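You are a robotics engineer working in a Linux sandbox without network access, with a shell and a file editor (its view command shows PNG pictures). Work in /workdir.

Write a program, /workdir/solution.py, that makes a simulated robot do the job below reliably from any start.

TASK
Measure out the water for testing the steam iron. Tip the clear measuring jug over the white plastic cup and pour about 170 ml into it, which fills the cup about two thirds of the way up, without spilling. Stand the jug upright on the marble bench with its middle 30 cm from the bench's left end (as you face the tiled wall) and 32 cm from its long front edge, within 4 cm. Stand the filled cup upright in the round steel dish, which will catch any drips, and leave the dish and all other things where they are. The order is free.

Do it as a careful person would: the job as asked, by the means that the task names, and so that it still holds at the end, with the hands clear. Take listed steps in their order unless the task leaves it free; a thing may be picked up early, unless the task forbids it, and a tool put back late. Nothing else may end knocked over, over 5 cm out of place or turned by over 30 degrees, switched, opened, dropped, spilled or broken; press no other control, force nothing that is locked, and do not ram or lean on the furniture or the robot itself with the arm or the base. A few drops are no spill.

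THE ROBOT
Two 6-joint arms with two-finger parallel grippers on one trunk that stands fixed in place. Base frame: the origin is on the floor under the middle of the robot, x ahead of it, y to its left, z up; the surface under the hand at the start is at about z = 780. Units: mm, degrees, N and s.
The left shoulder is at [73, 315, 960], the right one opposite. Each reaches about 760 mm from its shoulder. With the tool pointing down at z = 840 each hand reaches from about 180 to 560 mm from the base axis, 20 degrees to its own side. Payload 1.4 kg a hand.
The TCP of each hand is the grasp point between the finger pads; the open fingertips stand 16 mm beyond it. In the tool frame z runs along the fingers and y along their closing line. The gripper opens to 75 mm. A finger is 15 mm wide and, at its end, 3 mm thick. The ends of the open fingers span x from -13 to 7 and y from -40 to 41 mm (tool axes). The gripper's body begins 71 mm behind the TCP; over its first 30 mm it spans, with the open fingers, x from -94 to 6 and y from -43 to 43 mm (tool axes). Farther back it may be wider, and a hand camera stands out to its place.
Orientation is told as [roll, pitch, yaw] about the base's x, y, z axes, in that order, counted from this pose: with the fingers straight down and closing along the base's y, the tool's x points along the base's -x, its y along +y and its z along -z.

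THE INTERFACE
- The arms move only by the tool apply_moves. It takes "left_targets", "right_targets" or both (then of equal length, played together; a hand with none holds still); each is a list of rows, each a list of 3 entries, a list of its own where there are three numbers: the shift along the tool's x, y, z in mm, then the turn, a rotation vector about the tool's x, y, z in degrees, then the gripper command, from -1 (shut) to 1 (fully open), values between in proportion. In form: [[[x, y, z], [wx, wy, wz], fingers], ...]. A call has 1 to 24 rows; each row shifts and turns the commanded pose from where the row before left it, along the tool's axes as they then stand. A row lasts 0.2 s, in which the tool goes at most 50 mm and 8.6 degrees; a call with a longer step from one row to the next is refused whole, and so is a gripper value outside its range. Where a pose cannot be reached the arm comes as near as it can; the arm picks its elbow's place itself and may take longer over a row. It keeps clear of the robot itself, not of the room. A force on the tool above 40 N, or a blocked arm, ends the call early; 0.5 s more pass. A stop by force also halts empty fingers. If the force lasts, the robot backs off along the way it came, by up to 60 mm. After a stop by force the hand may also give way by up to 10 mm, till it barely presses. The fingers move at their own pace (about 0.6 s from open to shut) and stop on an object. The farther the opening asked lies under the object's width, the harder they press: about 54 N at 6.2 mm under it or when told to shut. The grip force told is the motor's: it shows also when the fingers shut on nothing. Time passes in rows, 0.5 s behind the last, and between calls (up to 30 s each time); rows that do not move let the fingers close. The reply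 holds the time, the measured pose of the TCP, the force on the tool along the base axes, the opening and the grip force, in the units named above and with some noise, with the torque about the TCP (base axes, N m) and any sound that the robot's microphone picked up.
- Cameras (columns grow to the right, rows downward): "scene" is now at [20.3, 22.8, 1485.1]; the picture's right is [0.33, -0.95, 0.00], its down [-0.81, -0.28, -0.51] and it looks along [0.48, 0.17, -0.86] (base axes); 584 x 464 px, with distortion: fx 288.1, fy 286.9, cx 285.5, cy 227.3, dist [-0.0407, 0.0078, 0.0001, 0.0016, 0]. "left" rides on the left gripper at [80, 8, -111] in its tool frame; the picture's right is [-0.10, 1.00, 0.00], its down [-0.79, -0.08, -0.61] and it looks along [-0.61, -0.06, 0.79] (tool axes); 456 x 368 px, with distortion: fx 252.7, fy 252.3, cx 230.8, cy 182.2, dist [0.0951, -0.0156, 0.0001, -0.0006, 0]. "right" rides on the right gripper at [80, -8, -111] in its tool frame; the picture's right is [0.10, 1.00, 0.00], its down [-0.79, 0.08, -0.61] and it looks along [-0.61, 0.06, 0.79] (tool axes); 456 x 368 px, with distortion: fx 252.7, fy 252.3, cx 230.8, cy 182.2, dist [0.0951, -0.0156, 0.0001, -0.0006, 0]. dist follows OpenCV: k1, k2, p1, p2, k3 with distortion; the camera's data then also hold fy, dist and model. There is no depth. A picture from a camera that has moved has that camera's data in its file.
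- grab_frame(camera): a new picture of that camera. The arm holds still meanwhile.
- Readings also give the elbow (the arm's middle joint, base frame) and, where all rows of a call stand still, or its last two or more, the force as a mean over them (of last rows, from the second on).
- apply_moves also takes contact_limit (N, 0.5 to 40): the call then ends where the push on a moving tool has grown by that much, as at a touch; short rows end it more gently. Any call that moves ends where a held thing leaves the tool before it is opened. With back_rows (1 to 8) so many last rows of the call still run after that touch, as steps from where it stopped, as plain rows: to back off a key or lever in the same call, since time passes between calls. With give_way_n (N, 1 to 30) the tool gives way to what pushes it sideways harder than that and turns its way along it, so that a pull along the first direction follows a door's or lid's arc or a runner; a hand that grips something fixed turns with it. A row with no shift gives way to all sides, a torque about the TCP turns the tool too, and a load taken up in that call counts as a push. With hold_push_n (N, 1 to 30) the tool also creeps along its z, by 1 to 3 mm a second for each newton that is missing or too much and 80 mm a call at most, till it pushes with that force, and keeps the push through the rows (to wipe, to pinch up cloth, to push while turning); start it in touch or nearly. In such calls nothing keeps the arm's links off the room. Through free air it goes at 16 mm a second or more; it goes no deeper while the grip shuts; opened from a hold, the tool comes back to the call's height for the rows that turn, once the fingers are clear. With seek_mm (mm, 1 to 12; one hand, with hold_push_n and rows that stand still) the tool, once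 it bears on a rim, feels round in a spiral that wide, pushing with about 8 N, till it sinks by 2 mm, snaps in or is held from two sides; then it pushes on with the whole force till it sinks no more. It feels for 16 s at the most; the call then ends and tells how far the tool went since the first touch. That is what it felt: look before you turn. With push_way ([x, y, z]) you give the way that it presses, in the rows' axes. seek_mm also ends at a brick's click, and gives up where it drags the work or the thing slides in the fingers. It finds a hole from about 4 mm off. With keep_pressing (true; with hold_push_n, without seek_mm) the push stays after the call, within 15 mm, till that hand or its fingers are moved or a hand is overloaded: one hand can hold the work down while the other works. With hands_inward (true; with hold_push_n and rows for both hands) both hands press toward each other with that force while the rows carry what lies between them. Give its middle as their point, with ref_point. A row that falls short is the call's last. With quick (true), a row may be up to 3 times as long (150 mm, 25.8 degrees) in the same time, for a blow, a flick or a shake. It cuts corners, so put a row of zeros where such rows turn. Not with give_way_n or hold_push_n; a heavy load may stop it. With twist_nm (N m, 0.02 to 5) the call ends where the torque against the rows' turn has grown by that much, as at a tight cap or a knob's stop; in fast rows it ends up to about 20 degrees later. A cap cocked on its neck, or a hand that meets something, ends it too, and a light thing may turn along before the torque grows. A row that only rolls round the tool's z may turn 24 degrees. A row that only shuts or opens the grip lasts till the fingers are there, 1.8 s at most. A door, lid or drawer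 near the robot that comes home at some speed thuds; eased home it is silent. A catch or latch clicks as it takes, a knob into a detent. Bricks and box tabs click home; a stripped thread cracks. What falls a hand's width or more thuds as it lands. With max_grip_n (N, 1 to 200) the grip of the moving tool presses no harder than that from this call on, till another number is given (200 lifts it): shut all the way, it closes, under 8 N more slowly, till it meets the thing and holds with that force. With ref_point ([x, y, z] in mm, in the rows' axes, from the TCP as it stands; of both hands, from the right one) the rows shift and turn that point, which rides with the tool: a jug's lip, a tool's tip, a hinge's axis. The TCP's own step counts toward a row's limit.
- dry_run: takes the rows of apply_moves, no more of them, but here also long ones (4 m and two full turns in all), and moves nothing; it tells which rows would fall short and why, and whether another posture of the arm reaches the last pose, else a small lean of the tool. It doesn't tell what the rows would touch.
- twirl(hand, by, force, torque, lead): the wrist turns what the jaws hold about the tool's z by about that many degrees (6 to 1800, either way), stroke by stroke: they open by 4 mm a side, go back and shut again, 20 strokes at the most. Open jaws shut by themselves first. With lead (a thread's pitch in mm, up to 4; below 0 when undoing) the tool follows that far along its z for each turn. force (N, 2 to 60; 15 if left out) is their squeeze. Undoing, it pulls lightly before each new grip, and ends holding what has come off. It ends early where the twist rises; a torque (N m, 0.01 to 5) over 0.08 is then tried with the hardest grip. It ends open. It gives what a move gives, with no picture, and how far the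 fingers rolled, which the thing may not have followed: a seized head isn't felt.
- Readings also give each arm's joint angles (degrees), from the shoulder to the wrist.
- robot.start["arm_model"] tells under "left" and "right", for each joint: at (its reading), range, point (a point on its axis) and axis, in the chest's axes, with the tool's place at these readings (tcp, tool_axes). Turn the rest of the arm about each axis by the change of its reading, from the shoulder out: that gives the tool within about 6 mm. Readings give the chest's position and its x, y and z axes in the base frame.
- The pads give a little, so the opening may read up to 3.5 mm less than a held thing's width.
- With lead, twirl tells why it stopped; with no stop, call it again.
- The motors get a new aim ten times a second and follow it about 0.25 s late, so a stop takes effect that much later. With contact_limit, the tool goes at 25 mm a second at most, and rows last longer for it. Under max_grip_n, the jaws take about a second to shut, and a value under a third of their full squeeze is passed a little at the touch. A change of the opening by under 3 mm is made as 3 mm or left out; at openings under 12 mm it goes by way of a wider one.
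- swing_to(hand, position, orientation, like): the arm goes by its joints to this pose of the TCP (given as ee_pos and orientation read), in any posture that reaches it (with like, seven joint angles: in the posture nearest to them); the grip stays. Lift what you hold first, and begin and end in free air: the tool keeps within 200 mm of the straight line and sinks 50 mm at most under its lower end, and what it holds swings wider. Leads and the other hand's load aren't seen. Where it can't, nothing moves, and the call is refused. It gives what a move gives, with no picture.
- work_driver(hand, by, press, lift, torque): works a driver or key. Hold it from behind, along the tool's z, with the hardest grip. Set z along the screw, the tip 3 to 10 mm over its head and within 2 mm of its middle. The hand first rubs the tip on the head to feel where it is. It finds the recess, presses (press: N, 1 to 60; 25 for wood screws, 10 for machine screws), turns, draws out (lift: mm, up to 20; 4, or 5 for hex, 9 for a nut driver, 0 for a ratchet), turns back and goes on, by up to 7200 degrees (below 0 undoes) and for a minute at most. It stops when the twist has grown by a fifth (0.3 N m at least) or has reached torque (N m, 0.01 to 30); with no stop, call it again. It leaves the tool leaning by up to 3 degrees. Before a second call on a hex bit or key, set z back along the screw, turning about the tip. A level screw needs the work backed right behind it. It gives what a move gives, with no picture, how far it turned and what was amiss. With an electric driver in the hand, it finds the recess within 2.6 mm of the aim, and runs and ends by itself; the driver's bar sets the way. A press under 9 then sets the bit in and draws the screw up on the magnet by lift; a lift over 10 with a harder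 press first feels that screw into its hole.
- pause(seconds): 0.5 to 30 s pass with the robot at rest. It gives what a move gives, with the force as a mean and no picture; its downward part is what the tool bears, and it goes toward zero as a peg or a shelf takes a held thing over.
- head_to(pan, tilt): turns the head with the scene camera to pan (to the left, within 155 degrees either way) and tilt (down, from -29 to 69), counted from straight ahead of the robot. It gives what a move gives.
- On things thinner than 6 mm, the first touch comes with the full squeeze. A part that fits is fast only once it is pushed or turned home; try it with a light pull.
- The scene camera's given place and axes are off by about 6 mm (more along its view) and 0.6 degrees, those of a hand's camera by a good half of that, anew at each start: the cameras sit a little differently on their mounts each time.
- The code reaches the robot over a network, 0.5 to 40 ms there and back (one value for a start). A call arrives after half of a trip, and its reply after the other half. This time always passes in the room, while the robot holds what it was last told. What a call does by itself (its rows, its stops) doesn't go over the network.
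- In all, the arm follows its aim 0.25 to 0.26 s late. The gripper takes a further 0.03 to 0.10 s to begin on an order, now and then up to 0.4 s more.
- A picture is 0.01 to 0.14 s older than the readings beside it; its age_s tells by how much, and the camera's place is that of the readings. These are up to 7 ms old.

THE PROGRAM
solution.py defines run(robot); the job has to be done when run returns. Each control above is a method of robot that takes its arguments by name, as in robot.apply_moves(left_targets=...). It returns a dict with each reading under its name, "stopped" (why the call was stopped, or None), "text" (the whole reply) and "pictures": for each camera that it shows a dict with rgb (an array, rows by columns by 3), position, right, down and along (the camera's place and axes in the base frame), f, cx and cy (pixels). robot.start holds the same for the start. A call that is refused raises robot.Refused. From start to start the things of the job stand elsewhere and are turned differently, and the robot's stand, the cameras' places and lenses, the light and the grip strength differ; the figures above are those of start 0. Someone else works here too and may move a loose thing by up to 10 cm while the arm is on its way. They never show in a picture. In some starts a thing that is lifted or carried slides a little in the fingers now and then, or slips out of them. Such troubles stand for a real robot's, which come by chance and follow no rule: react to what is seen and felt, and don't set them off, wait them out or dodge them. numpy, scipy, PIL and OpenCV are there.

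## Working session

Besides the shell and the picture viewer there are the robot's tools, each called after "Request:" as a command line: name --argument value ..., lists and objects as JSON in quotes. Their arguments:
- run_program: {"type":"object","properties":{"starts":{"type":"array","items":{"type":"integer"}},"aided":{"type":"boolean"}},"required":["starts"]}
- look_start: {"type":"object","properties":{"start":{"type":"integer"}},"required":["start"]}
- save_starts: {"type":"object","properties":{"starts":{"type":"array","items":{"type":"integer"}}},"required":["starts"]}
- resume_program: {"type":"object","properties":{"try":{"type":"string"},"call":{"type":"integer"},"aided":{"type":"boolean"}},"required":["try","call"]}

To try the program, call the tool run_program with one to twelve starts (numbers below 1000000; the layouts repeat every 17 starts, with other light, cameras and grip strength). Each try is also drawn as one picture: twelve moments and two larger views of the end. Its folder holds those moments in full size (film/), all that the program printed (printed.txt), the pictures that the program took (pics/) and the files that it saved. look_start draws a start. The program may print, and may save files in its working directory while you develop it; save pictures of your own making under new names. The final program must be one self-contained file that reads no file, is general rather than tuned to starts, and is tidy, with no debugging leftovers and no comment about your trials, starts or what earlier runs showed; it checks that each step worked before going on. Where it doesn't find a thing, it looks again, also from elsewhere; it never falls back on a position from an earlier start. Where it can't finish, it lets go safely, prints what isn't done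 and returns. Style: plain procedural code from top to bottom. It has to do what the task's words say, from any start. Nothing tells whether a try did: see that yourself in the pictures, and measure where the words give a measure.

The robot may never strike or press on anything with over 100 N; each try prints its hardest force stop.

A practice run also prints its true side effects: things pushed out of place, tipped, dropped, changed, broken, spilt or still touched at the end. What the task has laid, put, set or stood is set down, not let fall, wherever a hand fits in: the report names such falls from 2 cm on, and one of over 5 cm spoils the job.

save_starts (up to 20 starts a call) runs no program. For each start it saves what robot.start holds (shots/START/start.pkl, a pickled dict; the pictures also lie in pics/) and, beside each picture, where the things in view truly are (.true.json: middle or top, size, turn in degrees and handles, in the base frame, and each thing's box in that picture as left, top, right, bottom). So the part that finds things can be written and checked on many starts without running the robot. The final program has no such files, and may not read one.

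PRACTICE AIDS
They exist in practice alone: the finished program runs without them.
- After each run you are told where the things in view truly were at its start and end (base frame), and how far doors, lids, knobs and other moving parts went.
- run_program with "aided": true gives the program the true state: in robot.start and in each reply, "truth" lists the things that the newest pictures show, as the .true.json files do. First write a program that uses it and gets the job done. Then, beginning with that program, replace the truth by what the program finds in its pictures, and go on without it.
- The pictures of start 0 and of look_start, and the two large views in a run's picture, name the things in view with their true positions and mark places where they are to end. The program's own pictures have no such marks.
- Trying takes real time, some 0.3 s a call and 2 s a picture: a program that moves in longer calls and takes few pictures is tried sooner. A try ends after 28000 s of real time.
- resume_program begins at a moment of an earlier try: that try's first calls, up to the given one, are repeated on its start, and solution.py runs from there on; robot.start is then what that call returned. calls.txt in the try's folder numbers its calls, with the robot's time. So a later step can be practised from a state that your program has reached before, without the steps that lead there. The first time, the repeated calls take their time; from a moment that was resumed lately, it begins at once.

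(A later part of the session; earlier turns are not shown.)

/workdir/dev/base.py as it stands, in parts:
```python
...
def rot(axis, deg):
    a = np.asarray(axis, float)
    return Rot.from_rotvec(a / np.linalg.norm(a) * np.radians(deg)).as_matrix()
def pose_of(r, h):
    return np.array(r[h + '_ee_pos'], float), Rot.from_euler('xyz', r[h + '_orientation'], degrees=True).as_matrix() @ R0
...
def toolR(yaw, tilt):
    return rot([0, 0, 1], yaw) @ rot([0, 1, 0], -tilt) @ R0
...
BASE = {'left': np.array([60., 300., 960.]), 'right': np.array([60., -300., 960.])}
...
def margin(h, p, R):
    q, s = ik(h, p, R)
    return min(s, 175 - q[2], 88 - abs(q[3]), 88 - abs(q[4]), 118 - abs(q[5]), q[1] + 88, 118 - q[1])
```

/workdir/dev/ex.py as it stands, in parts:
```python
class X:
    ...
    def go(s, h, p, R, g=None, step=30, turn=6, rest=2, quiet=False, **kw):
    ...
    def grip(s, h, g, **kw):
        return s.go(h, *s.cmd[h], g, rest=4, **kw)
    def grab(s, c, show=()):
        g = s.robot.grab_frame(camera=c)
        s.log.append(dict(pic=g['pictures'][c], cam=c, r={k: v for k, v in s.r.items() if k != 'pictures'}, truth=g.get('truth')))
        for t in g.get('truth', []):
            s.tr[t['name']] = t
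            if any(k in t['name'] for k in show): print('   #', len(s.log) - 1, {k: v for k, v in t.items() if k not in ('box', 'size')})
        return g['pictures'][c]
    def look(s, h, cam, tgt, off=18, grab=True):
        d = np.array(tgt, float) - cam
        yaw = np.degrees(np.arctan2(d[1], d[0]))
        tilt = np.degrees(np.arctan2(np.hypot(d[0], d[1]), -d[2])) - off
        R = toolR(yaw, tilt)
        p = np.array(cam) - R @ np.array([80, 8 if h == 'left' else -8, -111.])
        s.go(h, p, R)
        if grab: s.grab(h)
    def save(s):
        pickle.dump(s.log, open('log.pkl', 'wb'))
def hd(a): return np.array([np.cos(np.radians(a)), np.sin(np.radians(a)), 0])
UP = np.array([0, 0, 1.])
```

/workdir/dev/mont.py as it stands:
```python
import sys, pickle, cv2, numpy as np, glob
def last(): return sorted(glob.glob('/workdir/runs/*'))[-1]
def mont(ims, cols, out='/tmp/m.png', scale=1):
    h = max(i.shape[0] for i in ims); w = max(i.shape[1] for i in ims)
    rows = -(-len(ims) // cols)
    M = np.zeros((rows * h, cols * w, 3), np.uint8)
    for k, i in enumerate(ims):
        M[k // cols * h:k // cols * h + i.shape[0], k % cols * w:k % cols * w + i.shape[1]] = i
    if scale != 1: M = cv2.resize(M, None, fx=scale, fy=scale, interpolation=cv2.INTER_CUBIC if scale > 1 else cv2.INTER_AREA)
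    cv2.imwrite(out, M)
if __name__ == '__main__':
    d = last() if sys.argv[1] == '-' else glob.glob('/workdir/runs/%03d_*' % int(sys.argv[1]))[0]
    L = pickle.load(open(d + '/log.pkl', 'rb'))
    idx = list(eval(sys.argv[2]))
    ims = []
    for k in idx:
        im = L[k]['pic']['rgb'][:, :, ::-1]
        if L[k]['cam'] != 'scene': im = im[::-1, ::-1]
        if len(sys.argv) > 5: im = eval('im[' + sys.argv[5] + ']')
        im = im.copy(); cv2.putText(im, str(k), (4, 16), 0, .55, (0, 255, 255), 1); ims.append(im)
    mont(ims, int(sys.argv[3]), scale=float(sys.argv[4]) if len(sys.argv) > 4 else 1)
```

Request:
run_program --starts '[16]' --aided true

```text
start 16: the program ran to its end; ended at 43 s after 31 calls; force stops 0; side effects: none; picture: runs/005_start16/film.png
truly, at the start (base frame, mm): measuring jug middle [600.0, 232.0, 852.0], turned -157.0 degrees; plastic cup middle [582.0, 80.0, 830.0], turned 141.0 degrees; marble bench top top [760.0, 160.0, 780.0], turned -90.0 degrees; screw dish top [465.0, -233.0, 794.0], turned -99.0 degrees; steel parts dish middle [465.0, -233.0, 801.0], turned -99.0 degrees
truly, at the end (base frame, mm): measuring jug middle [595.0, 229.0, 852.0], turned -158.0 degrees; plastic cup middle [582.0, 80.0, 830.0], turned 141.0 degrees; marble bench top top [760.0, 160.0, 780.0], turned -90.0 degrees; steel parts dish middle [465.0, -233.0, 801.0], turned -99.0 degrees
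 [-0.1, 1.0, 2.0] [0.02, 0.05, -0.02] m 55 
11.3 left at [492.7 186.7 911.3] err [ 0.2 -0.5  5.9] [-0.2 -0.5  0.2] w 75.0 0.0 F [-1.0, -1.2, 1.4] [0.04, 0.04, 0.05] m 58 
13.3 left at [521.1 200.8 870.4] err [-3.9 -0.2  0.4] [0.2 0.3 0.3] w 75.0 0.0 F [-3.9, 0.7, 0.7] [0.03, 0.07, 0.03] m 60 
   # 4 {'name': 'measuring jug', 'centre': [600.0, 232.0, 852.0], 'yaw': -157.0, 'tilt': 0, 'foot_top_z': [780.0, 925.0], 'handles': [[525.0, 201.0, 860.0]]}
15.3 left at [521.9 202.2 872.2] err [-3.1  1.2  2.2] [ 1.2  0.4 -0.5] w 21.8 56.9 F [-1.2, -0.6, 1.6] [0.26, 0.19, 0.04] m 60 
   # 6 {'name': 'measuring jug', 'centre': [599.0, 233.0, 853.0], 'yaw': -157.0, 'tilt': 1, 'foot_top_z': [779.0, 927.0], 'handles': [[525.0, 201.0, 860.0]]}
18.0 left at [512.8 202.4 882.7] err [-12.2   1.4 -27.3] [ 1.1  4.2 -0.8] w 21.8 56.7 F [0.6, 0.1, -7.4] [-0.01, 0.05, -0.03] m 60 
   # 8 {'name': 'measuring jug', 'centre': [588.0, 232.0, 856.0], 'yaw': -157.0, 'tilt': 4, 'foot_top_z': [778.0, 935.0], 'handles': [[515.0, 201.0, 869.0]]}
   # 9 {'name': 'measuring jug', 'centre': [588.0, 232.0, 856.0], 'yaw': -157.0, 'tilt': 4, 'foot_top_z': [778.0, 935.0], 'handles': [[514.0, 201.0, 869.0]]}
   # 10 {'name': 'measuring jug', 'centre': [588.0, 232.0, 856.0], 'yaw': -157.0, 'tilt': 4, 'foot_top_z': [778.0, 935.0], 'handles': [[514.0, 201.0, 869.0]]}
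33.3 left at [510.1 197.8 948.4] err [-14.9  -3.2 -21.6] [ 0.1  5.9 -0.5] w 21.8 56.7 F [6.2, -2.0, -2.4] [-0.12, 0.46, -0.01] m 5 
   # 13 {'name': 'measuring jug', 'centre': [557.0, 217.0, 875.0], 'yaw': -156.0, 'tilt': 36, 'foot_top_z': [765.0, 986.0], 'handles': [[502.0, 192.0, 929.0]]}
37.4 left at [507.5 199.1 889.1] err [-17.5  -1.9 -20.9] [-0.1  5.8 -1.1] w 21.8 57.0 F [2.7, -1.3, -1.8] [-0.11, 0.21, -0.02] m 60 
   # 14 {'name': 'measuring jug', 'centre': [582.0, 227.0, 859.0], 'yaw': -158.0, 'tilt': 6, 'foot_top_z': [777.0, 941.0], 'handles': [[508.0, 197.0, 875.0]]}
40.0 left at [518.9 200.6 875.8] err [-6.1 -0.4  5.8] [ 0.8  1.1 -0.4] w 21.8 56.9 F [-1.7, -1.4, 4.3] [0.29, 0.03, 0.05] m 60 
   # 15 {'name': 'measuring jug', 'centre': [595.0, 230.0, 854.0], 'yaw': -157.0, 'tilt': 2, 'foot_top_z': [779.0, 930.0], 'handles': [[521.0, 199.0, 863.0]]}
42.6 left at [518.1 200.  876.1] err [-6.9 -1.   6.1] [ 1.2  1.2 -1. ] w 74.8 0.0 F [-2.5, 1.3, 0.0] [0.0, 0.0, -0.03] m 60 
   # 16 {'name': 'measuring jug', 'centre': [595.0, 229.0, 852.0], 'yaw': -158.0, 'tilt': 0, 'foot_top_z': [780.0, 925.0], 'handles': [[520.0, 199.0, 860.0]]}
```

```bash
cd /workdir/dev; python3 mont.py - "[1,2,3,4,5,6,7,8,10,11,12,13]" 4 1
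```

```text
(no output)
```

View /tmp/m.png

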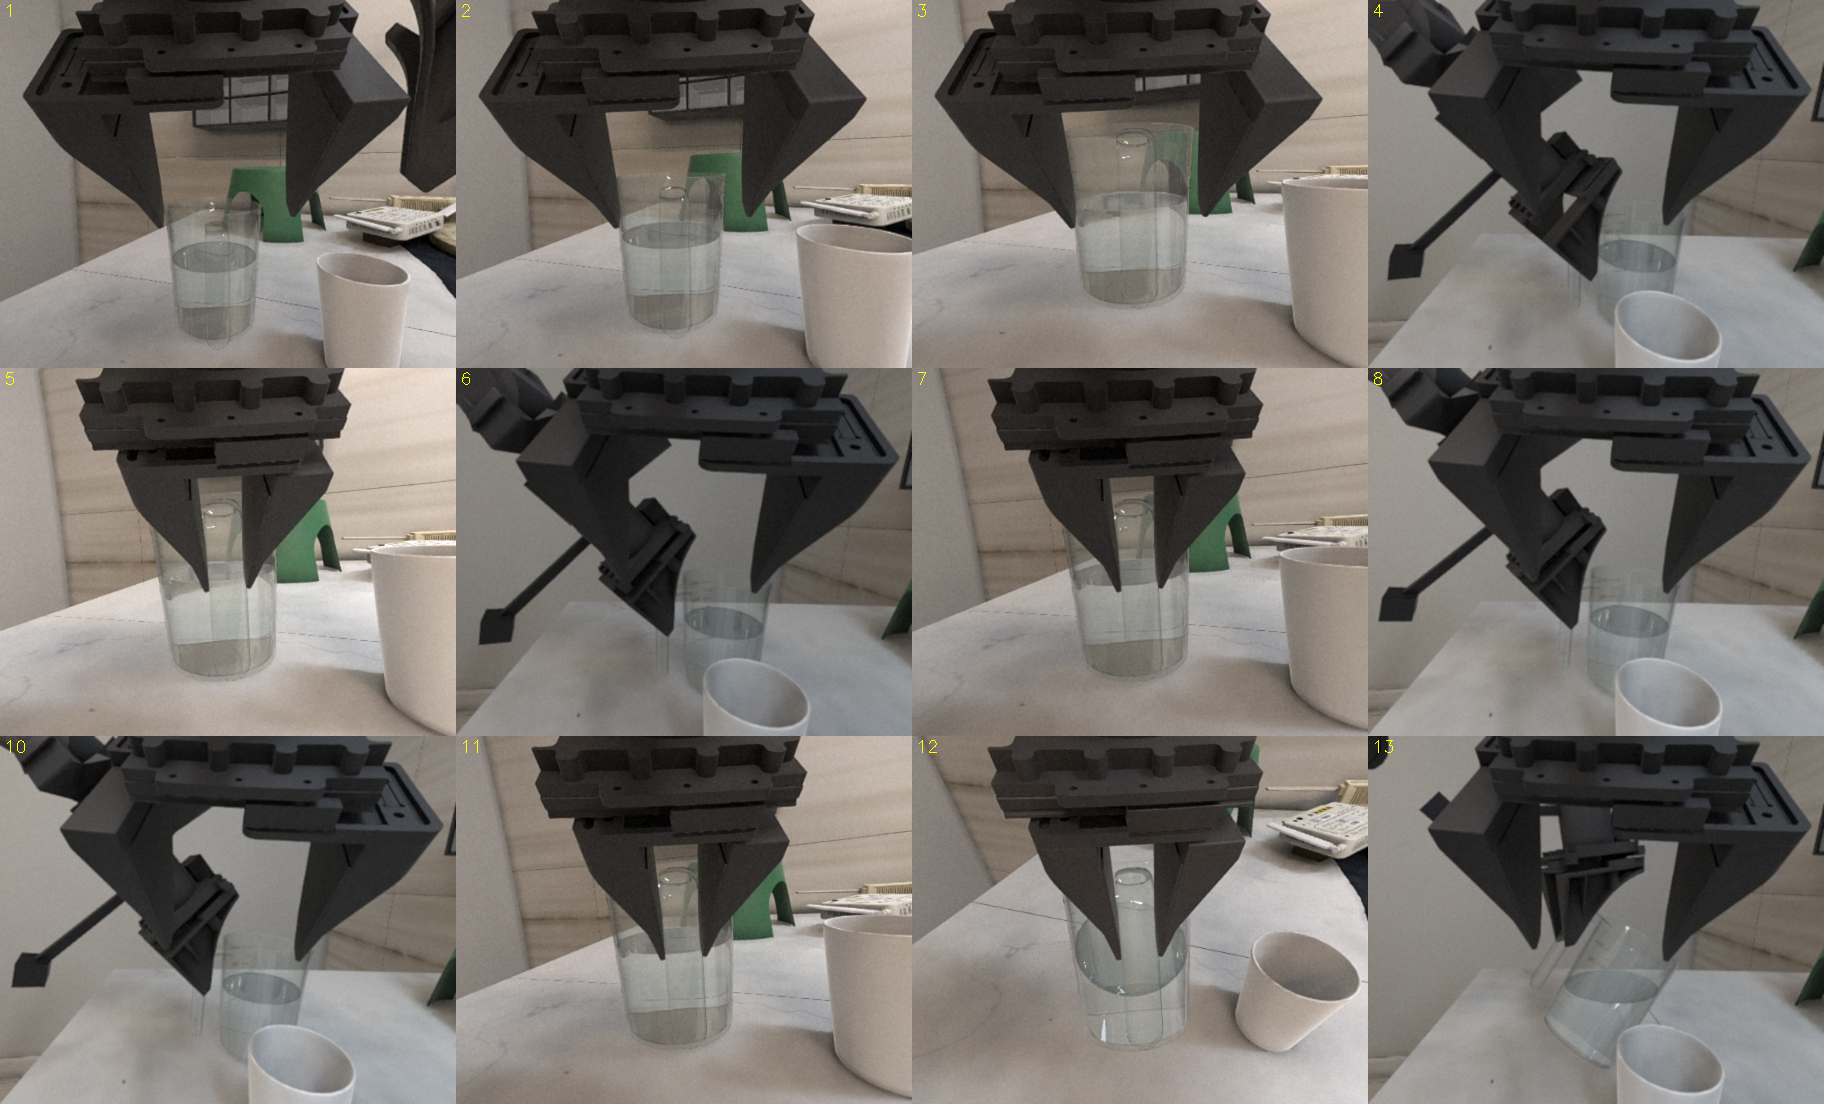

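```bash
cd /workdir/dev
python3 -c "
from base import *
exec(open('ex.py').read())
# max cup radius for pouring
for th in (55,65,70,75):
  for gz in (45,):
    out=[]
    for h in (0,-15,-30,-45,-60,-75,-90):
        ok=[]
        for r in range(200,720,10):
            m=1e9
            for a in (0,20,40,50,58):
                Rj=rot(UP,h)@rot([0,1,0],a)
                lip=np.array([60+r,300,max(900,800+145*np.cos(np.radians(a))-25*np.sin(np.radians(a)))])
                p=lip+Rj@np.array([-167,0,-gz])
                m=min(m,margin('left',p,toolR(h,th-a)))
            if m>3: ok.append(r)
        out.append((h,min(ok),max(ok)) if ok else None)
    print(th,out)
for th in (55,65,70):
  for r in (330,400,470,540):
    print(th,r,[h for h in range(0,180,5) if margin('left',np.array([60+r,300,880.]),toolR(h,th))>4 and margin('left',np.array([60+r,300,880.])-70*toolR(h,th)[:,2],toolR(h,th))>4][-1])
"
cat >> ex.py <<'EOF'
def servo(x, h, p, R, n=3, tol=2.5, step=8, turn=2, quiet=False, **kw):
    p = np.array(p, float)
    for i in range(n):
        q, Q = pose_of(x.r, h)
        dR = R @ Q.T
        if i and np.linalg.norm(p - q) < tol and Rot.from_matrix(dR).magnitude() < 0.012: break
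        cp, cR = x.cmd[h]
        x.go(h, cp + p - q, dR @ cR, step=step, turn=turn, quiet=True, **kw)
    q, Q = pose_of(x.r, h); r = x.r
    if not quiet: print(r['clock'], h, 'at', q, 'err', q - p, np.degrees(Rot.from_matrix(Q @ R.T).as_rotvec()), 'bias', x.cmd[h][0] - q, np.degrees(Rot.from_matrix(x.cmd[h][1] @ Q.T).as_rotvec()), 'w', r[h + '_width'], 'F', r[h + '_contact_force'], 'm %.0f' % margin(h, *x.cmd[h]), r['stopped'] or '')
EOF
cat > e4.py <<'EOF'
def run(robot):
    x = X(robot)
    J = x.tr['measuring jug']; H = np.array(J['handles'][0]); head = J['yaw'] + 180
    C = np.array(x.tr['plastic cup']['centre'])
    for h in ('left', 'right'):
        p, R = x.cmd[h]
        x.go(h, p + [0, 0, 90], R, quiet=True)
    th = 68
    R = toolR(head, th)
    G = H + UP * 20
    x.go('left', G - hd(head) * 110 + UP * 80, R, quiet=True); x.grab('left')
    x.go('left', G - hd(head) * 60, R, quiet=True); x.grab('left')
    servo(x, 'left', G, R); x.grab('left')
    x.grip('left', -1)
    servo(x, 'left', G + UP * 30, R)
    d = C - BASE['left']; ph = np.degrees(np.arctan2(d[1], d[0])) - 10
    def at(a, lip):
        return lip + rot(UP, ph) @ rot([0, 1, 0], a) @ np.array([-167, 0, -45.]), toolR(ph, th - a)
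    lip = np.array([C[0], C[1], 0.])
    servo(x, 'left', *at(0, lip - hd(ph) * 60 + UP * 960)); x.grab('left')
    e = C - BASE['right']; e[2] = 0; e /= np.linalg.norm(e)
    x.look('right', C - e * 170 + UP * 230, C + UP * 50, 12)
    servo(x, 'left', *at(20, lip - hd(ph) * 30 + UP * 940)); x.grab('left'); x.grab('right', ['jug'])
    for a in (32, 36, 39, 41, 43, 45, 47, 49, 51):
        servo(x, 'left', *at(a, lip - hd(ph) * 10 + UP * max(905, 810 + 145 * np.cos(np.radians(a)) - 25 * np.sin(np.radians(a)))), turn=1, n=2 if a < 40 else 1)
        x.grab('right', ['jug'])
        x.r = robot.pause(seconds=2)
        x.grab('right'); x.grab('scene'); x.grab('left')
    servo(x, 'left', *at(30, lip - hd(ph) * 10 + UP * 930), n=1)
    servo(x, 'left', *at(0, lip - hd(ph) * 60 + UP * 960))
    x.grab('right', ['jug', 'cup']); x.grab('scene')
    servo(x, 'left', *at(0, lip - hd(ph) * 60 + UP * 920))
    x.grip('left', 1)
    x.save()
EOF
cat base.py ex.py e4.py > ../solution.py
```

```text
55 [None, None, None, None, None, None, None]
65 [(0, 450, 490), (-15, 300, 490), (-30, 320, 460), (-45, 360, 430), None, None, None]
70 [(0, 480, 540), (-15, 310, 530), (-30, 330, 510), (-45, 380, 460), None, None, None]
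75 [(0, 500, 580), (-15, 320, 570), (-30, 350, 540), (-45, 400, 490), None, None, None]
55 330 70
55 400 75
55 470 75
55 540 65
65 330 65
65 400 70
65 470 70
65 540 65
70 330 60
70 400 65
70 470 70
70 540 65
```

Request:
run_program --starts '[3]' --aided true

```text
start 3: the program ran to its end; ended at 100 s after 93 calls; force stops 0; side effects: spilled 291 ml or g; something was spilt; picture: runs/006_start3/film.png
truly, at the start (base frame, mm): measuring jug middle [465.0, 337.0, 852.0], turned -130.0 degrees; plastic cup middle [479.0, 64.0, 830.0], turned 81.0 degrees; marble bench top top [710.0, 160.0, 780.0], turned -90.0 degrees; screw dish top [439.0, -106.0, 794.0], turned 5.0 degrees; steel parts dish middle [439.0, -106.0, 801.0], turned 5.0 degrees; iron heel cover middle [842.0, -393.0, 813.0], turned -112.0 degrees
truly, at the end (base frame, mm): measuring jug middle [376.0, 160.0, 852.0], turned 139.0 degrees; plastic cup middle [478.0, 60.0, 830.0], turned 88.0 degrees; marble bench top top [710.0, 160.0, 780.0], turned -90.0 degrees; screw dish top [439.0, -106.0, 794.0], turned 5.0 degrees; steel parts dish middle [439.0, -106.0, 801.0], turned 5.0 degrees
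easuring jug', 'centre': [371.0, 158.0, 899.0], 'yaw': 139.0, 'tilt': 56, 'foot_top_z': [787.0, 1012.0], 'handles': [[342.0, 184.0, 970.0]]}
66.0 left at [354.  165.3 989.3] err [ 0.8 -2.   3.3] [-0.6 -0.6 -0.1] bias [14.3 -8.2 18.5] [-2.3 -4.4 -0.4] w 20.7 F [-3.4, 1.6, -8.0] m 38 
   # 23 {'name': 'measuring jug', 'centre': [371.0, 156.0, 907.0], 'yaw': 138.0, 'tilt': 58, 'foot_top_z': [794.0, 1019.0], 'handles': [[344.0, 181.0, 978.0]]}
70.1 left at [358.5 163.6 992.9] err [ 3.1 -1.9  1.6] [-0.2 -0.9 -0.1] bias [11.1 -6.3 16.6] [-2.1 -3.6 -0.3] w 20.7 F [-2.9, 2.2, -8.1] m 35 
   # 27 {'name': 'measuring jug', 'centre': [374.0, 157.0, 910.0], 'yaw': 139.0, 'tilt': 60, 'foot_top_z': [799.0, 1022.0], 'handles': [[348.0, 179.0, 983.0]]}
74.2 left at [ 361.5  163.  1000.1] err [ 3.7 -0.5  3.7] [-0.5 -0.6 -0.1] bias [ 7.4 -5.6 12.8] [-1.6 -2.9 -0.1] w 20.7 F [-3.6, 2.3, -7.1] m 30 
   # 31 {'name': 'measuring jug', 'centre': [375.0, 157.0, 918.0], 'yaw': 138.0, 'tilt': 62, 'foot_top_z': [806.0, 1029.0], 'handles': [[351.0, 178.0, 992.0]]}
78.2 left at [ 362.4  159.5 1004.4] err [ 2.  -1.9  2.9] [-0.4 -0.8 -0.2] bias [ 5.2 -3.7  9.7] [-1.1 -2.1  0.1] w 20.7 F [-2.3, 2.2, -5.8] m 27 
   # 35 {'name': 'measuring jug', 'centre': [374.0, 155.0, 922.0], 'yaw': 139.0, 'tilt': 64, 'foot_top_z': [811.0, 1032.0], 'handles': [[352.0, 175.0, 997.0]]}
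82.3 left at [ 362.1  159.9 1007.7] err [-0.9  0.7  1.2] [0.1 0.  0.2] bias [ 6.  -4.3  8.4] [-1.2 -2.1 -0.2] w 20.7 F [-3.2, 2.4, -6.3] m 22 
   # 39 {'name': 'measuring jug', 'centre': [371.0, 158.0, 926.0], 'yaw': 139.0, 'tilt': 67, 'foot_top_z': [817.0, 1034.0], 'handles': [[352.0, 175.0, 1002.0]]}
88.0 left at [339.2 177.4 969.1] err [-2.9  1.  -5.4] [0.9 1.8 0.6] bias [ 8.8 -5.3 13.7] [-2.1 -3.9 -0.6] w 20.7 F [3.0, -2.7, -2.4] m 51 
94.6 left at [305.2 207.4 918.8] err [ 1.6 -0.7  3.8] [ 0.1 -1.  -0.2] bias [ 1.6 -0.1  3.5] [-0.3 -0.5 -0.3] w 20.7 F [-1.7, -0.6, -2.3] m 5 
   # 43 {'name': 'measuring jug', 'centre': [361.0, 162.0, 865.0], 'yaw': 139.0, 'tilt': 14, 'foot_top_z': [773.0, 957.0], 'handles': [[303.0, 212.0, 892.0]]}
   # 43 {'name': 'plastic cup', 'centre': [478.0, 60.0, 830.0], 'yaw': 88.0, 'tilt': 0, 'foot_top_z': [780.0, 880.0]}
98.3 left at [314.8 207.9 889.3] err [11.2 -0.2 14.3] [ 0.  -1.2 -0.3] bias [-40.7   7.1 -71.1] [ 1.1 10.7  2.7] w 20.7 F [-1.5, -0.4, 1.8] m -8 
100.3 left at [315.3 207.8 889.6] err [41.2 -7.2 71.4] [ -1.1 -10.8  -2.7] w 75.1 0.0 F [-0.4, 0.3, -0.8] [0.03, 0.02, 0.01] m -8
```

```bash
cd /workdir/dev; grep -v "^left\|^right" $(ls -d ../runs/* | tail -1)/printed.txt | cut -c1-190 | sed "s/'name': 'measuring jug', //" | head -24; python3 mont.py - "[7,11,15,16,19,20,23,24,27,28,31,32,35,36,39,40,43,41]" 6 1.2 "60:330,110:350"
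```

```text
13.3 left at [412.8 275.  879.5] err [-0.2  0.  -0.5] [-0.1  0.4 -0.2] bias [ 0.6 -0.8  1.7] [-0.4 -0.4 -0.1] w 75.1 F [1.4, -2.3, -0.2] m 24 
15.2 left at [415.6 272.9 879.9] err [ 2.2 -1.3 -1.3] [-0.8 -0.9  0.2] w 20.7 56.8 F [1.3, -1.8, 0.1] [-0.19, -0.02, 0.06] m 24 
19.8 left at [410.4 274.7 905.3] err [-2.6 -0.3 -4.7] [-0.3  1.8 -0.5] bias [10.6  5.  32. ] [ 2.6 -7.4  2.9] w 20.7 F [0.3, 0.3, -8.0] m 19 
33.2 left at [305.7 208.4 919.5] err [2.1 0.3 4.5] [-0.2 -0.5 -0.3] bias [  3.3 -10.7  19. ] [-1.9 -4.1 -3.2] w 20.7 F [0.5, 2.6, -2.9] m 6 
36.6 right at [ 436.9   37.7 1008.5] err [-3.7 -3.5  1.6] [ 0.3  0.5 -0.3] w 75.1 0.0 F [-3.2, -3.6, -1.9] [0.0, 0.09, 0.02] m 28 
42.4 left at [319.8 192.5 950.3] err [-2.8  0.1 -4.5] [ 0.7  1.6 -0.1] bias [27.3 -7.8 34.6] [-2.5 -9.5 -0.4] w 20.7 F [-2.0, 0.7, -5.4] m 35 
   # 6 {'centre': [354.0, 163.0, 876.0], 'yaw': 138.0, 'tilt': 37, 'foot_top_z': [764.0, 987.0], 'handles': [[310.0, 203.0, 929.0]]}
46.8 left at [344.4 176.1 970.8] err [1.  0.7 0.7] [ 0.7 -0.2  0.1] bias [ 23.  -13.8  34.1] [-4.3 -8.  -0.9] w 20.7 F [-3.1, 2.2, -9.7] m 54 
   # 7 {'centre': [371.0, 159.0, 890.0], 'yaw': 140.0, 'tilt': 48, 'foot_top_z': [777.0, 1003.0], 'handles': [[334.0, 190.0, 954.0]]}
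52.4 left at [347.4 171.3 977.5] err [ 1.  -1.6  3.1] [-0.1 -0.6  0. ] bias [ 19.3 -10.8  27.1] [-3.8 -6.5 -0.9] w 20.7 F [-1.7, 1.8, -7.5] m 51 
   # 11 {'centre': [371.0, 157.0, 896.0], 'yaw': 139.0, 'tilt': 51, 'foot_top_z': [783.0, 1009.0], 'handles': [[337.0, 186.0, 963.0]]}
57.8 left at [350.3 170.5 978.7] err [ 1.2 -0.2  1.6] [ 0.1 -0.3 -0.3] bias [ 16.9 -10.8  23.2] [-3.2 -5.9 -0.5] w 20.7 F [-2.2, 1.8, -7.5] m 46 
   # 15 {'centre': [371.0, 159.0, 896.0], 'yaw': 139.0, 'tilt': 54, 'foot_top_z': [783.0, 1010.0], 'handles': [[340.0, 186.0, 966.0]]}
61.9 left at [352.6 168.7 981.7] err [ 1.6 -0.4  1.1] [-0.4 -0.9 -0.1] bias [ 15.3 -10.4  21.9] [-2.8 -5.  -0.5] w 20.7 F [-3.8, 2.0, -8.8] m 43 
   # 19 {'centre': [371.0, 158.0, 899.0], 'yaw': 139.0, 'tilt': 56, 'foot_top_z': [787.0, 1012.0], 'handles': [[342.0, 184.0, 970.0]]}
66.0 left at [354.  165.3 989.3] err [ 0.8 -2.   3.3] [-0.6 -0.6 -0.1] bias [14.3 -8.2 18.5] [-2.3 -4.4 -0.4] w 20.7 F [-3.4, 1.6, -8.0] m 38 
   # 23 {'centre': [371.0, 156.0, 907.0], 'yaw': 138.0, 'tilt': 58, 'foot_top_z': [794.0, 1019.0], 'handles': [[344.0, 181.0, 978.0]]}
70.1 left at [358.5 163.6 992.9] err [ 3.1 -1.9  1.6] [-0.2 -0.9 -0.1] bias [11.1 -6.3 16.6] [-2.1 -3.6 -0.3] w 20.7 F [-2.9, 2.2, -8.1] m 35 
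   # 27 {'centre': [374.0, 157.0, 910.0], 'yaw': 139.0, 'tilt': 60, 'foot_top_z': [799.0, 1022.0], 'handles': [[348.0, 179.0, 983.0]]}
74.2 left at [ 361.5  163.  1000.1] err [ 3.7 -0.5  3.7] [-0.5 -0.6 -0.1] bias [ 7.4 -5.6 12.8] [-1.6 -2.9 -0.1] w 20.7 F [-3.6, 2.3, -7.1] m 30 
   # 31 {'centre': [375.0, 157.0, 918.0], 'yaw': 138.0, 'tilt': 62, 'foot_top_z': [806.0, 1029.0], 'handles': [[351.0, 178.0, 992.0]]}
78.2 left at [ 362.4  159.5 1004.4] err [ 2.  -1.9  2.9] [-0.4 -0.8 -0.2] bias [ 5.2 -3.7  9.7] [-1.1 -2.1  0.1] w 20.7 F [-2.3, 2.2, -5.8] m 27 
   # 35 {'centre': [374.0, 155.0, 922.0], 'yaw': 139.0, 'tilt': 64, 'foot_top_z': [811.0, 1032.0], 'handles': [[352.0, 175.0, 997.0]]}
82.3 left at [ 362.1  159.9 1007.7] err [-0.9  0.7  1.2] [0.1 0.  0.2] bias [ 6.  -4.3  8.4] [-1.2 -2.1 -0.2] w 20.7 F [-3.2, 2.4, -6.3] m 22 
```

View /tmp/m.png

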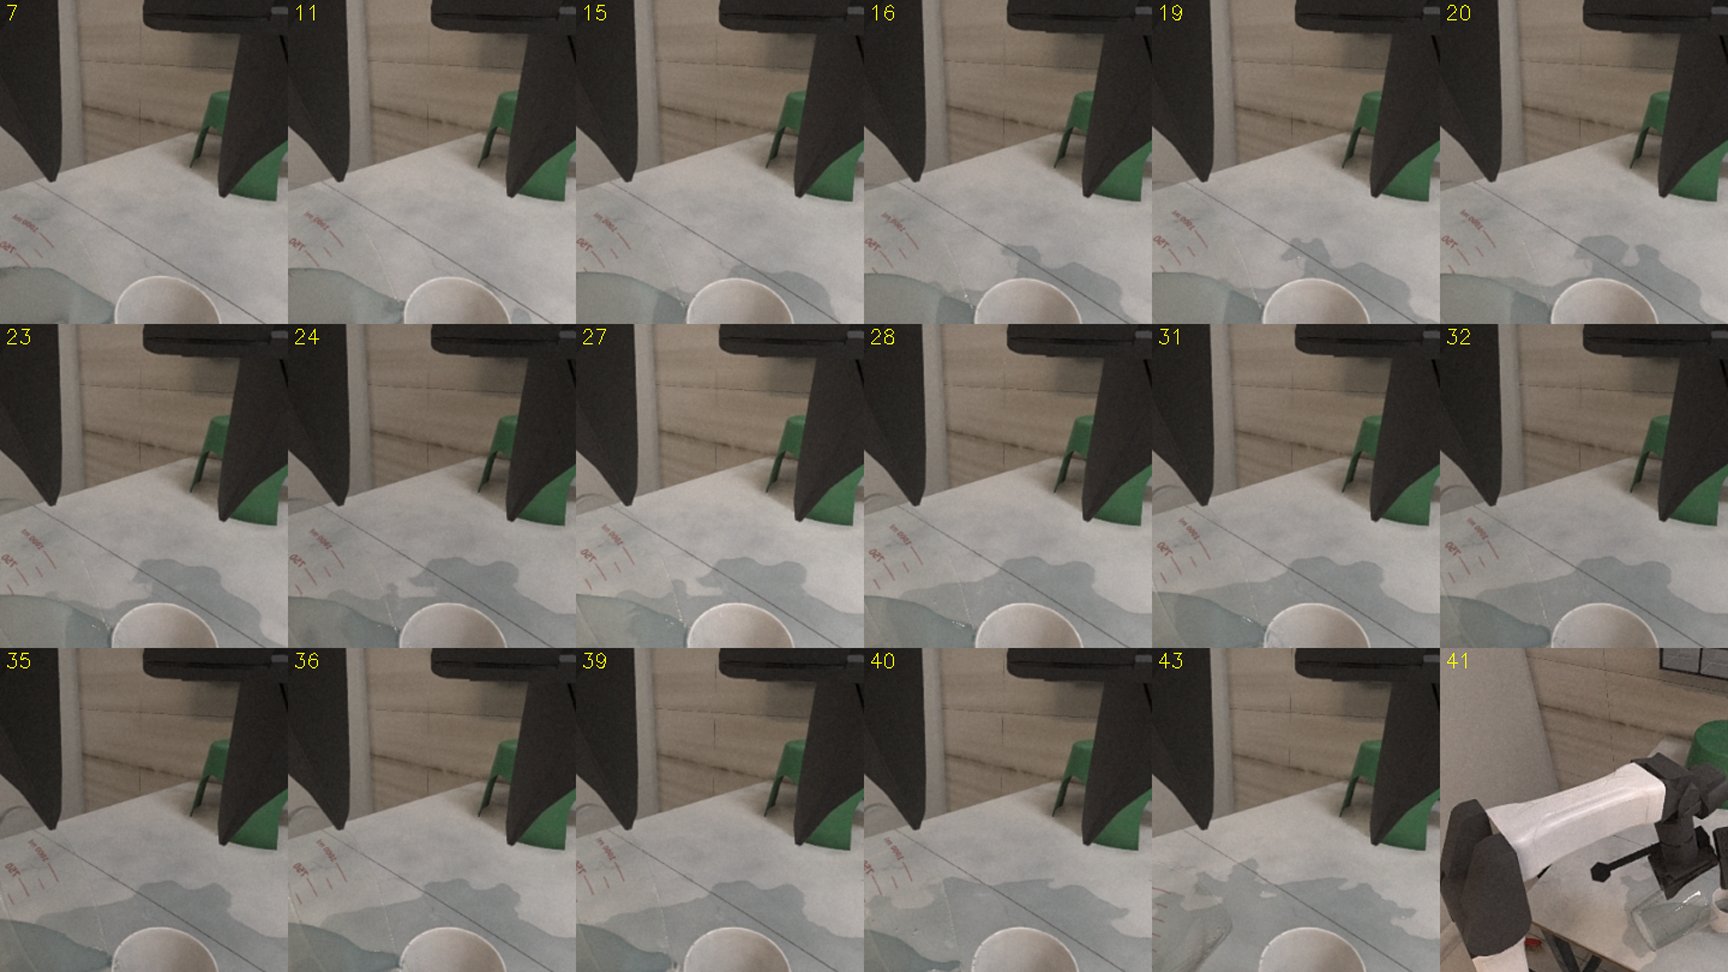

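```bash
cd /workdir/dev; python3 mont.py - "[1,2,3,4,5,10,42,9]" 4 1 "0:368,0:456"
```

```text
(no output)
```

View /tmp/m.png

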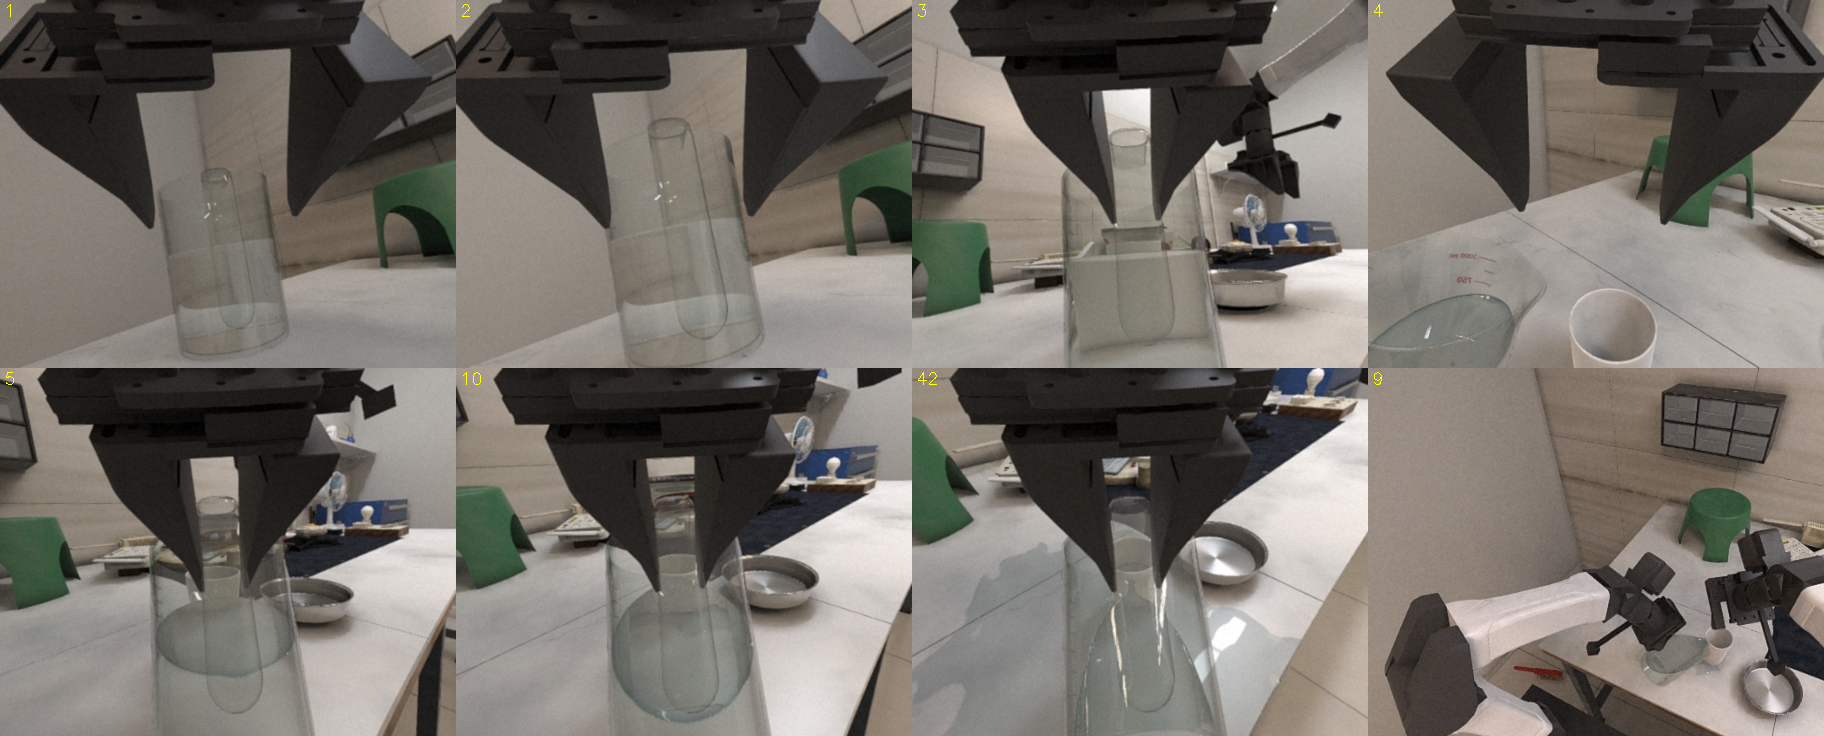

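```bash
cd /workdir/dev; cat > e5.py <<'EOF'
def run(robot):
    x = X(robot)
    for h in ('left', 'right'):
        p, R = x.cmd[h]
        x.go(h, p + [0, 0, 90], R, quiet=True)
    first = True
    for th, dep, gz in [(68, 0, 880), (68, 8, 880), (68, 15, 880), (68, 8, 900), (68, 15, 900), (68, 15, 865), (55, 0, 880), (55, 8, 880), (55, 15, 880), (55, 8, 895), (45, 0, 875), (45, 8, 875), (75, 12, 895), (75, 12, 910)]:
        J = x.tr['measuring jug']; H = np.array(J['handles'][0]); head = J['yaw'] + 180
        R = toolR(head, th)
        G = H + UP * (gz - 860) + hd(head) * dep
        if first: x.go('left', G - hd(head) * 110 + UP * 80, R, quiet=True); first = False
        x.go('left', G - hd(head) * 50, R, quiet=True)
        servo(x, 'left', G, R, quiet=True)
        c0 = x.cmd['left']
        x.go('left', *x.cmd['left'], -1, rest=5, quiet=True); x.grab('left')
        t0 = x.tr['measuring jug']; w0 = x.r['left_width']; p0, Q0 = pose_of(x.r, 'left')
        servo(x, 'left', G + UP * 45, R, quiet=True, n=4, step=4)
        x.r = robot.pause(seconds=2)
        x.grab('left')
        t1 = x.tr['measuring jug']; p1, Q1 = pose_of(x.r, 'left')
        print(th, dep, gz, 'w', w0, x.r['left_width'], x.r['left_gripper_force'], 'tilt', t0['tilt'], t1['tilt'], 'read', np.degrees(Rot.from_matrix(Q1 @ Q0.T).as_rotvec()) @ rot(UP, head), 'dz read %.1f' % (p1[2] - p0[2]), 'true', t1['handles'][0][2] - t0['handles'][0][2], t1['centre'][2] - t0['centre'][2], 'moved', (np.array(t0['centre']) - J['centre']) @ rot(UP, head))
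        x.go('left', c0[0] + UP * 8, c0[1], step=5, quiet=True)
        x.go('left', *x.cmd['left'], 1, rest=4, quiet=True)
        x.go('left', G - hd(head) * 50, R, quiet=True); x.grab('left')
    x.save()
EOF
cat base.py ex.py e5.py > ../solution.py
```

```text
(no output)
```

Request:
run_program --starts '[16,0]' --aided true

```text
start 16: the program ran to its end; ended at 434 s after 262 calls; force stops 1, the hardest at 40 N; side effects: water jug tipped; filler beaker tipped; spilled 614 ml or g; something was spilt; picture: runs/007_start16/film.png
truly, at the start (base frame, mm): measuring jug middle [600.0, 232.0, 852.0], turned -157.0 degrees; plastic cup middle [582.0, 80.0, 830.0], turned 141.0 degrees; marble bench top top [760.0, 160.0, 780.0], turned -90.0 degrees; screw dish top [465.0, -233.0, 794.0], turned -99.0 degrees; steel parts dish middle [465.0, -233.0, 801.0], turned -99.0 degrees
truly, at the end (base frame, mm): measuring jug middle [713.0, 69.0, 828.0], turned 80.0 degrees; plastic cup middle [764.0, 244.0, 812.0], turned 137.0 degrees; marble bench top top [760.0, 160.0, 780.0], turned -90.0 degrees; screw dish top [465.0, -233.0, 794.0], turned -99.0 degrees; steel parts dish middle [465.0, -233.0, 801.0], turned -99.0 degrees; large fibre router front antenna middle [964.0, 21.0, 838.0], turned to 4.4 degrees (shut 4.0, open 95.0); large fibre router middle [1035.0, -54.0, 831.0], turned -40.0 degrees; low green stool middle [1077.0, 234.0, 870.0], turned -115.0 degrees; bit case lid middle [929.0, -250.0, 819.0], turned to -0.0 degrees (shut 0.0, open 165.0); screwdriver bit case middle [926.0, -242.0, 810.0], turned -63.0 degrees
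truly, parts that move: large fibre router front antenna turns from 4 (shut) to 95 (open) degrees: 4.4 at the start, 4.4 to 4.4 on the way, 4.4 at the end; bit case lid turns from 0 (shut) to 165 (open) degrees: -0 at the start, -0 to -0 on the way, -0 at the end; top middle small parts cabinet drawer slides from 0 (shut) to 125 (open) mm: 0 at the start, 0 to 0 on the way, 0 at the end; top right small parts cabinet drawer slides from 0 (shut) to 125 (open) mm: 0 at the start, 0 to 0 on the way, 0 at the end; bottom middle small parts cabinet drawer slides from 0 (shut) to 125 (open) mm: 0 at the start, 0 to 0 on the way, 0 at the end; bottom right small parts cabinet drawer slides from 0 (shut) to 125 (open) mm: 0 at the start, 0 to 0 on the way, 0 at the end
68 0 880 w 21.8 21.8 56.9 tilt 1 19 read [-0.4  0.3  0.4] dz read 42.0 true 42.0 16.0 moved [-0.5  1.3  1. ]
68 8 880 w 21.7 21.7 56.6 tilt 1 27 read [-2.2 -2.4  1.2] dz read 52.6 true 55.0 20.0 moved [0.1 2.2 1. ]
68 15 880 w 21.2 21.1 57.3 tilt 0 24 read [0.3 0.2 0.6] dz read 43.3 true 51.0 19.0 moved [0.3 1.  1. ]
68 8 900 w 22.0 21.8 57.0 tilt 0 19 read [ 0.1  0.4 -0.1] dz read 39.4 true 42.0 17.0 moved [-0.1 -2.   0. ]
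68 15 900 w 22.1 21.8 57.0 tilt 0 25 read [ 0.2 -0.  -0.6] dz read 44.1 true 53.0 19.0 moved [-0.2 -1.   1. ]
68 15 865 w 20.7 20.5 56.9 tilt 0 13 read [ 0.1  1.4 -0.4] dz read 36.6 true 36.0 18.0 moved [ 0.1 -1.   1. ]
55 0 880 w 22.0 21.8 57.2 tilt 1 25 read [-1.5 -2.1  0.1] dz read 50.7 true 53.0 19.0 moved [ 1.1 -2.   1. ]
55 8 880 w 20.8 20.8 56.7 tilt 4 4 read [ 0.  0. -0.] dz read 0.0 true 0.0 -1.0 moved [ 6.2 22.7  4. ]
55 15 880 w 19.5 20.5 57.0 tilt 0 6 read [-1.4  0.5 -0.7] dz read 60.2 true 52.0 43.0 moved [-0.1 -1.   0. ]
55 8 895 w 0.0 0.0 38.6 tilt 0 0 read [-0.5 -1.1  0.2] dz read 53.9 true 0.0 0.0 moved [12.6 -5.1 -5. ]
45 0 875 w 19.1 19.1 57.1 tilt 51 51 read [0. 0. 0.] dz read 0.0 true 0.0 0.0 moved [-27.8 -53.6   3. ]
45 8 875 w 0.0 0.0 42.3 tilt 86 86 read [-6.8  5.2 -6.8] dz read -54.0 true 0.0 0.0 moved [0. 0. 0.]
75 12 895 w 0.0 0.0 43.4 tilt 86 86 read [-6.4 -0.3  1.2] dz read -4.9 true 0.0 0.0 moved [0. 0. 0.]
75 12 910 w 0.0 0.0 40.7 tilt 86 86 read [-0.2  0.8 -1.6] dz read 13.4 true 0.0 0.0 moved [0. 0. 0.]

start 0: the program ran to its end; ended at 426 s after 266 calls; force stops 3, the hardest at 40 N; side effects: water jug tipped; spilled 614 ml or g; something was spilt; picture: runs/007_start0/film.png
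truly, at the start (base frame, mm): measuring jug middle [513.0, 380.0, 852.0], turned -144.0 degrees; plastic cup middle [418.0, 80.0, 830.0], turned -14.0 degrees; marble bench top top [760.0, 160.0, 780.0], turned -90.0 degrees; screw dish top [484.0, -141.0, 794.0], turned 176.0 degrees; steel parts dish middle [484.0, -141.0, 801.0], turned 176.0 degrees
truly, at the end (base frame, mm): measuring jug middle [344.0, 229.0, 48.0], turned 153.0 degrees; plastic cup middle [418.0, 80.0, 830.0], turned -14.0 degrees; marble bench top top [760.0, 160.0, 780.0], turned -90.0 degrees; screw dish top [484.0, -141.0, 794.0], turned 176.0 degrees; steel parts dish middle [484.0, -141.0, 801.0], turned 176.0 degrees; large fibre router front antenna middle [964.0, 21.0, 838.0], turned to 4.4 degrees (shut 4.0, open 95.0)
truly, parts that move: large fibre router front antenna turns from 4 (shut) to 95 (open) degrees: 4.4 at the start, 4.4 to 4.4 on the way, 4.4 at the end
68 0 880 w 22.0 21.8 54.4 tilt 2 18 read [2.3 1.4 0.6] dz read 38.3 true 37.0 14.0 moved [ 1.8 -2.6  2. ]
68 8 880 w 21.2 21.2 53.8 tilt 2 12 read [ 2.2  0.6 -0.5] dz read 38.3 true 37.0 22.0 moved [ 1. -2.  2.]
68 15 880 w 20.6 20.6 54.0 tilt 2 4 read [ 0.9 -0.2  0.1] dz read 46.3 true 44.0 44.0 moved [ 1.  -3.5  2. ]
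68 8 900 w 22.0 21.8 53.8 tilt 0 25 read [1.4 0.2 0. ] dz read 43.9 true 52.0 19.0 moved [ 0.  -1.4  1. ]
68 15 900 w 22.0 21.8 54.2 tilt 0 23 read [-0.2 -0.1 -0.4] dz read 45.5 true 55.0 24.0 moved [-0.2 -1.4  1. ]
68 15 865 w 19.7 19.7 53.8 tilt 2 6 read [ 0.9  0.6 -0.5] dz read 44.0 true 43.0 35.0 moved [ 0.4 -7.2  2. ]
55 0 880 w 21.8 21.8 53.7 tilt 2 19 read [ 0.7  0.6 -0. ] dz read 41.7 true 42.0 15.0 moved [ 0.7 -5.8  2. ]
55 8 880 w 20.6 20.6 53.8 tilt 2 4 read [ 1.1  0.  -0.5] dz read 45.0 true 42.0 37.0 moved [ 0.4 -6.4  2. ]
55 15 880 w 20.3 20.3 54.0 tilt 2 14 read [ 0.3  0.2 -0.1] dz read 46.0 true 52.0 31.0 moved [ 1.2 -5.7  2. ]
55 8 895 w 21.5 21.5 53.6 tilt 2 27 read [0.5 0.5 0.1] dz read 43.0 true 55.0 19.0 moved [ 1.9 -5.   2. ]
45 0 875 w 21.8 21.2 54.1 tilt 1 15 read [ 1.3 -0.1 -0.3] dz read 46.2 true 33.0 13.0 moved [ 1.3 -6.3  1. ]
45 8 875 w 20.0 20.0 54.1 tilt 2 3 read [ 1.1  0.2 -0.2] dz read 43.3 true 43.0 41.0 moved [ 1.1 -7.   2. ]
75 12 895 w 21.5 21.5 53.7 tilt 24 24 read [0.  0.  0.1] dz read 0.1 true 0.0 0.0 moved [ -0.7 -26.2  11. ]
75 12 910 w 65.0 0.0 0.0 tilt 86 86 read [ 47.6 -56.1   2. ] dz read 67.7 true 0.0 0.0 moved [0. 0. 0.]
```

```bash
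cd /workdir/runs; for d in $(ls -d * | tail -2); do head -5 $d/printed.txt; done
```

```text
68 0 880 w 22.0 21.8 54.4 tilt 2 18 read [2.3 1.4 0.6] dz read 38.3 true 37.0 14.0 moved [ 1.8 -2.6  2. ]
68 8 880 w 21.2 21.2 53.8 tilt 2 12 read [ 2.2  0.6 -0.5] dz read 38.3 true 37.0 22.0 moved [ 1. -2.  2.]
68 15 880 w 20.6 20.6 54.0 tilt 2 4 read [ 0.9 -0.2  0.1] dz read 46.3 true 44.0 44.0 moved [ 1.  -3.5  2. ]
68 8 900 w 22.0 21.8 53.8 tilt 0 25 read [1.4 0.2 0. ] dz read 43.9 true 52.0 19.0 moved [ 0.  -1.4  1. ]
68 15 900 w 22.0 21.8 54.2 tilt 0 23 read [-0.2 -0.1 -0.4] dz read 45.5 true 55.0 24.0 moved [-0.2 -1.4  1. ]
68 0 880 w 21.8 21.8 56.9 tilt 1 19 read [-0.4  0.3  0.4] dz read 42.0 true 42.0 16.0 moved [-0.5  1.3  1. ]
68 8 880 w 21.7 21.7 56.6 tilt 1 27 read [-2.2 -2.4  1.2] dz read 52.6 true 55.0 20.0 moved [0.1 2.2 1. ]
68 15 880 w 21.2 21.1 57.3 tilt 0 24 read [0.3 0.2 0.6] dz read 43.3 true 51.0 19.0 moved [0.3 1.  1. ]
68 8 900 w 22.0 21.8 57.0 tilt 0 19 read [ 0.1  0.4 -0.1] dz read 39.4 true 42.0 17.0 moved [-0.1 -2.   0. ]
68 15 900 w 22.1 21.8 57.0 tilt 0 25 read [ 0.2 -0.  -0.6] dz read 44.1 true 53.0 19.0 moved [-0.2 -1.   1. ]
```

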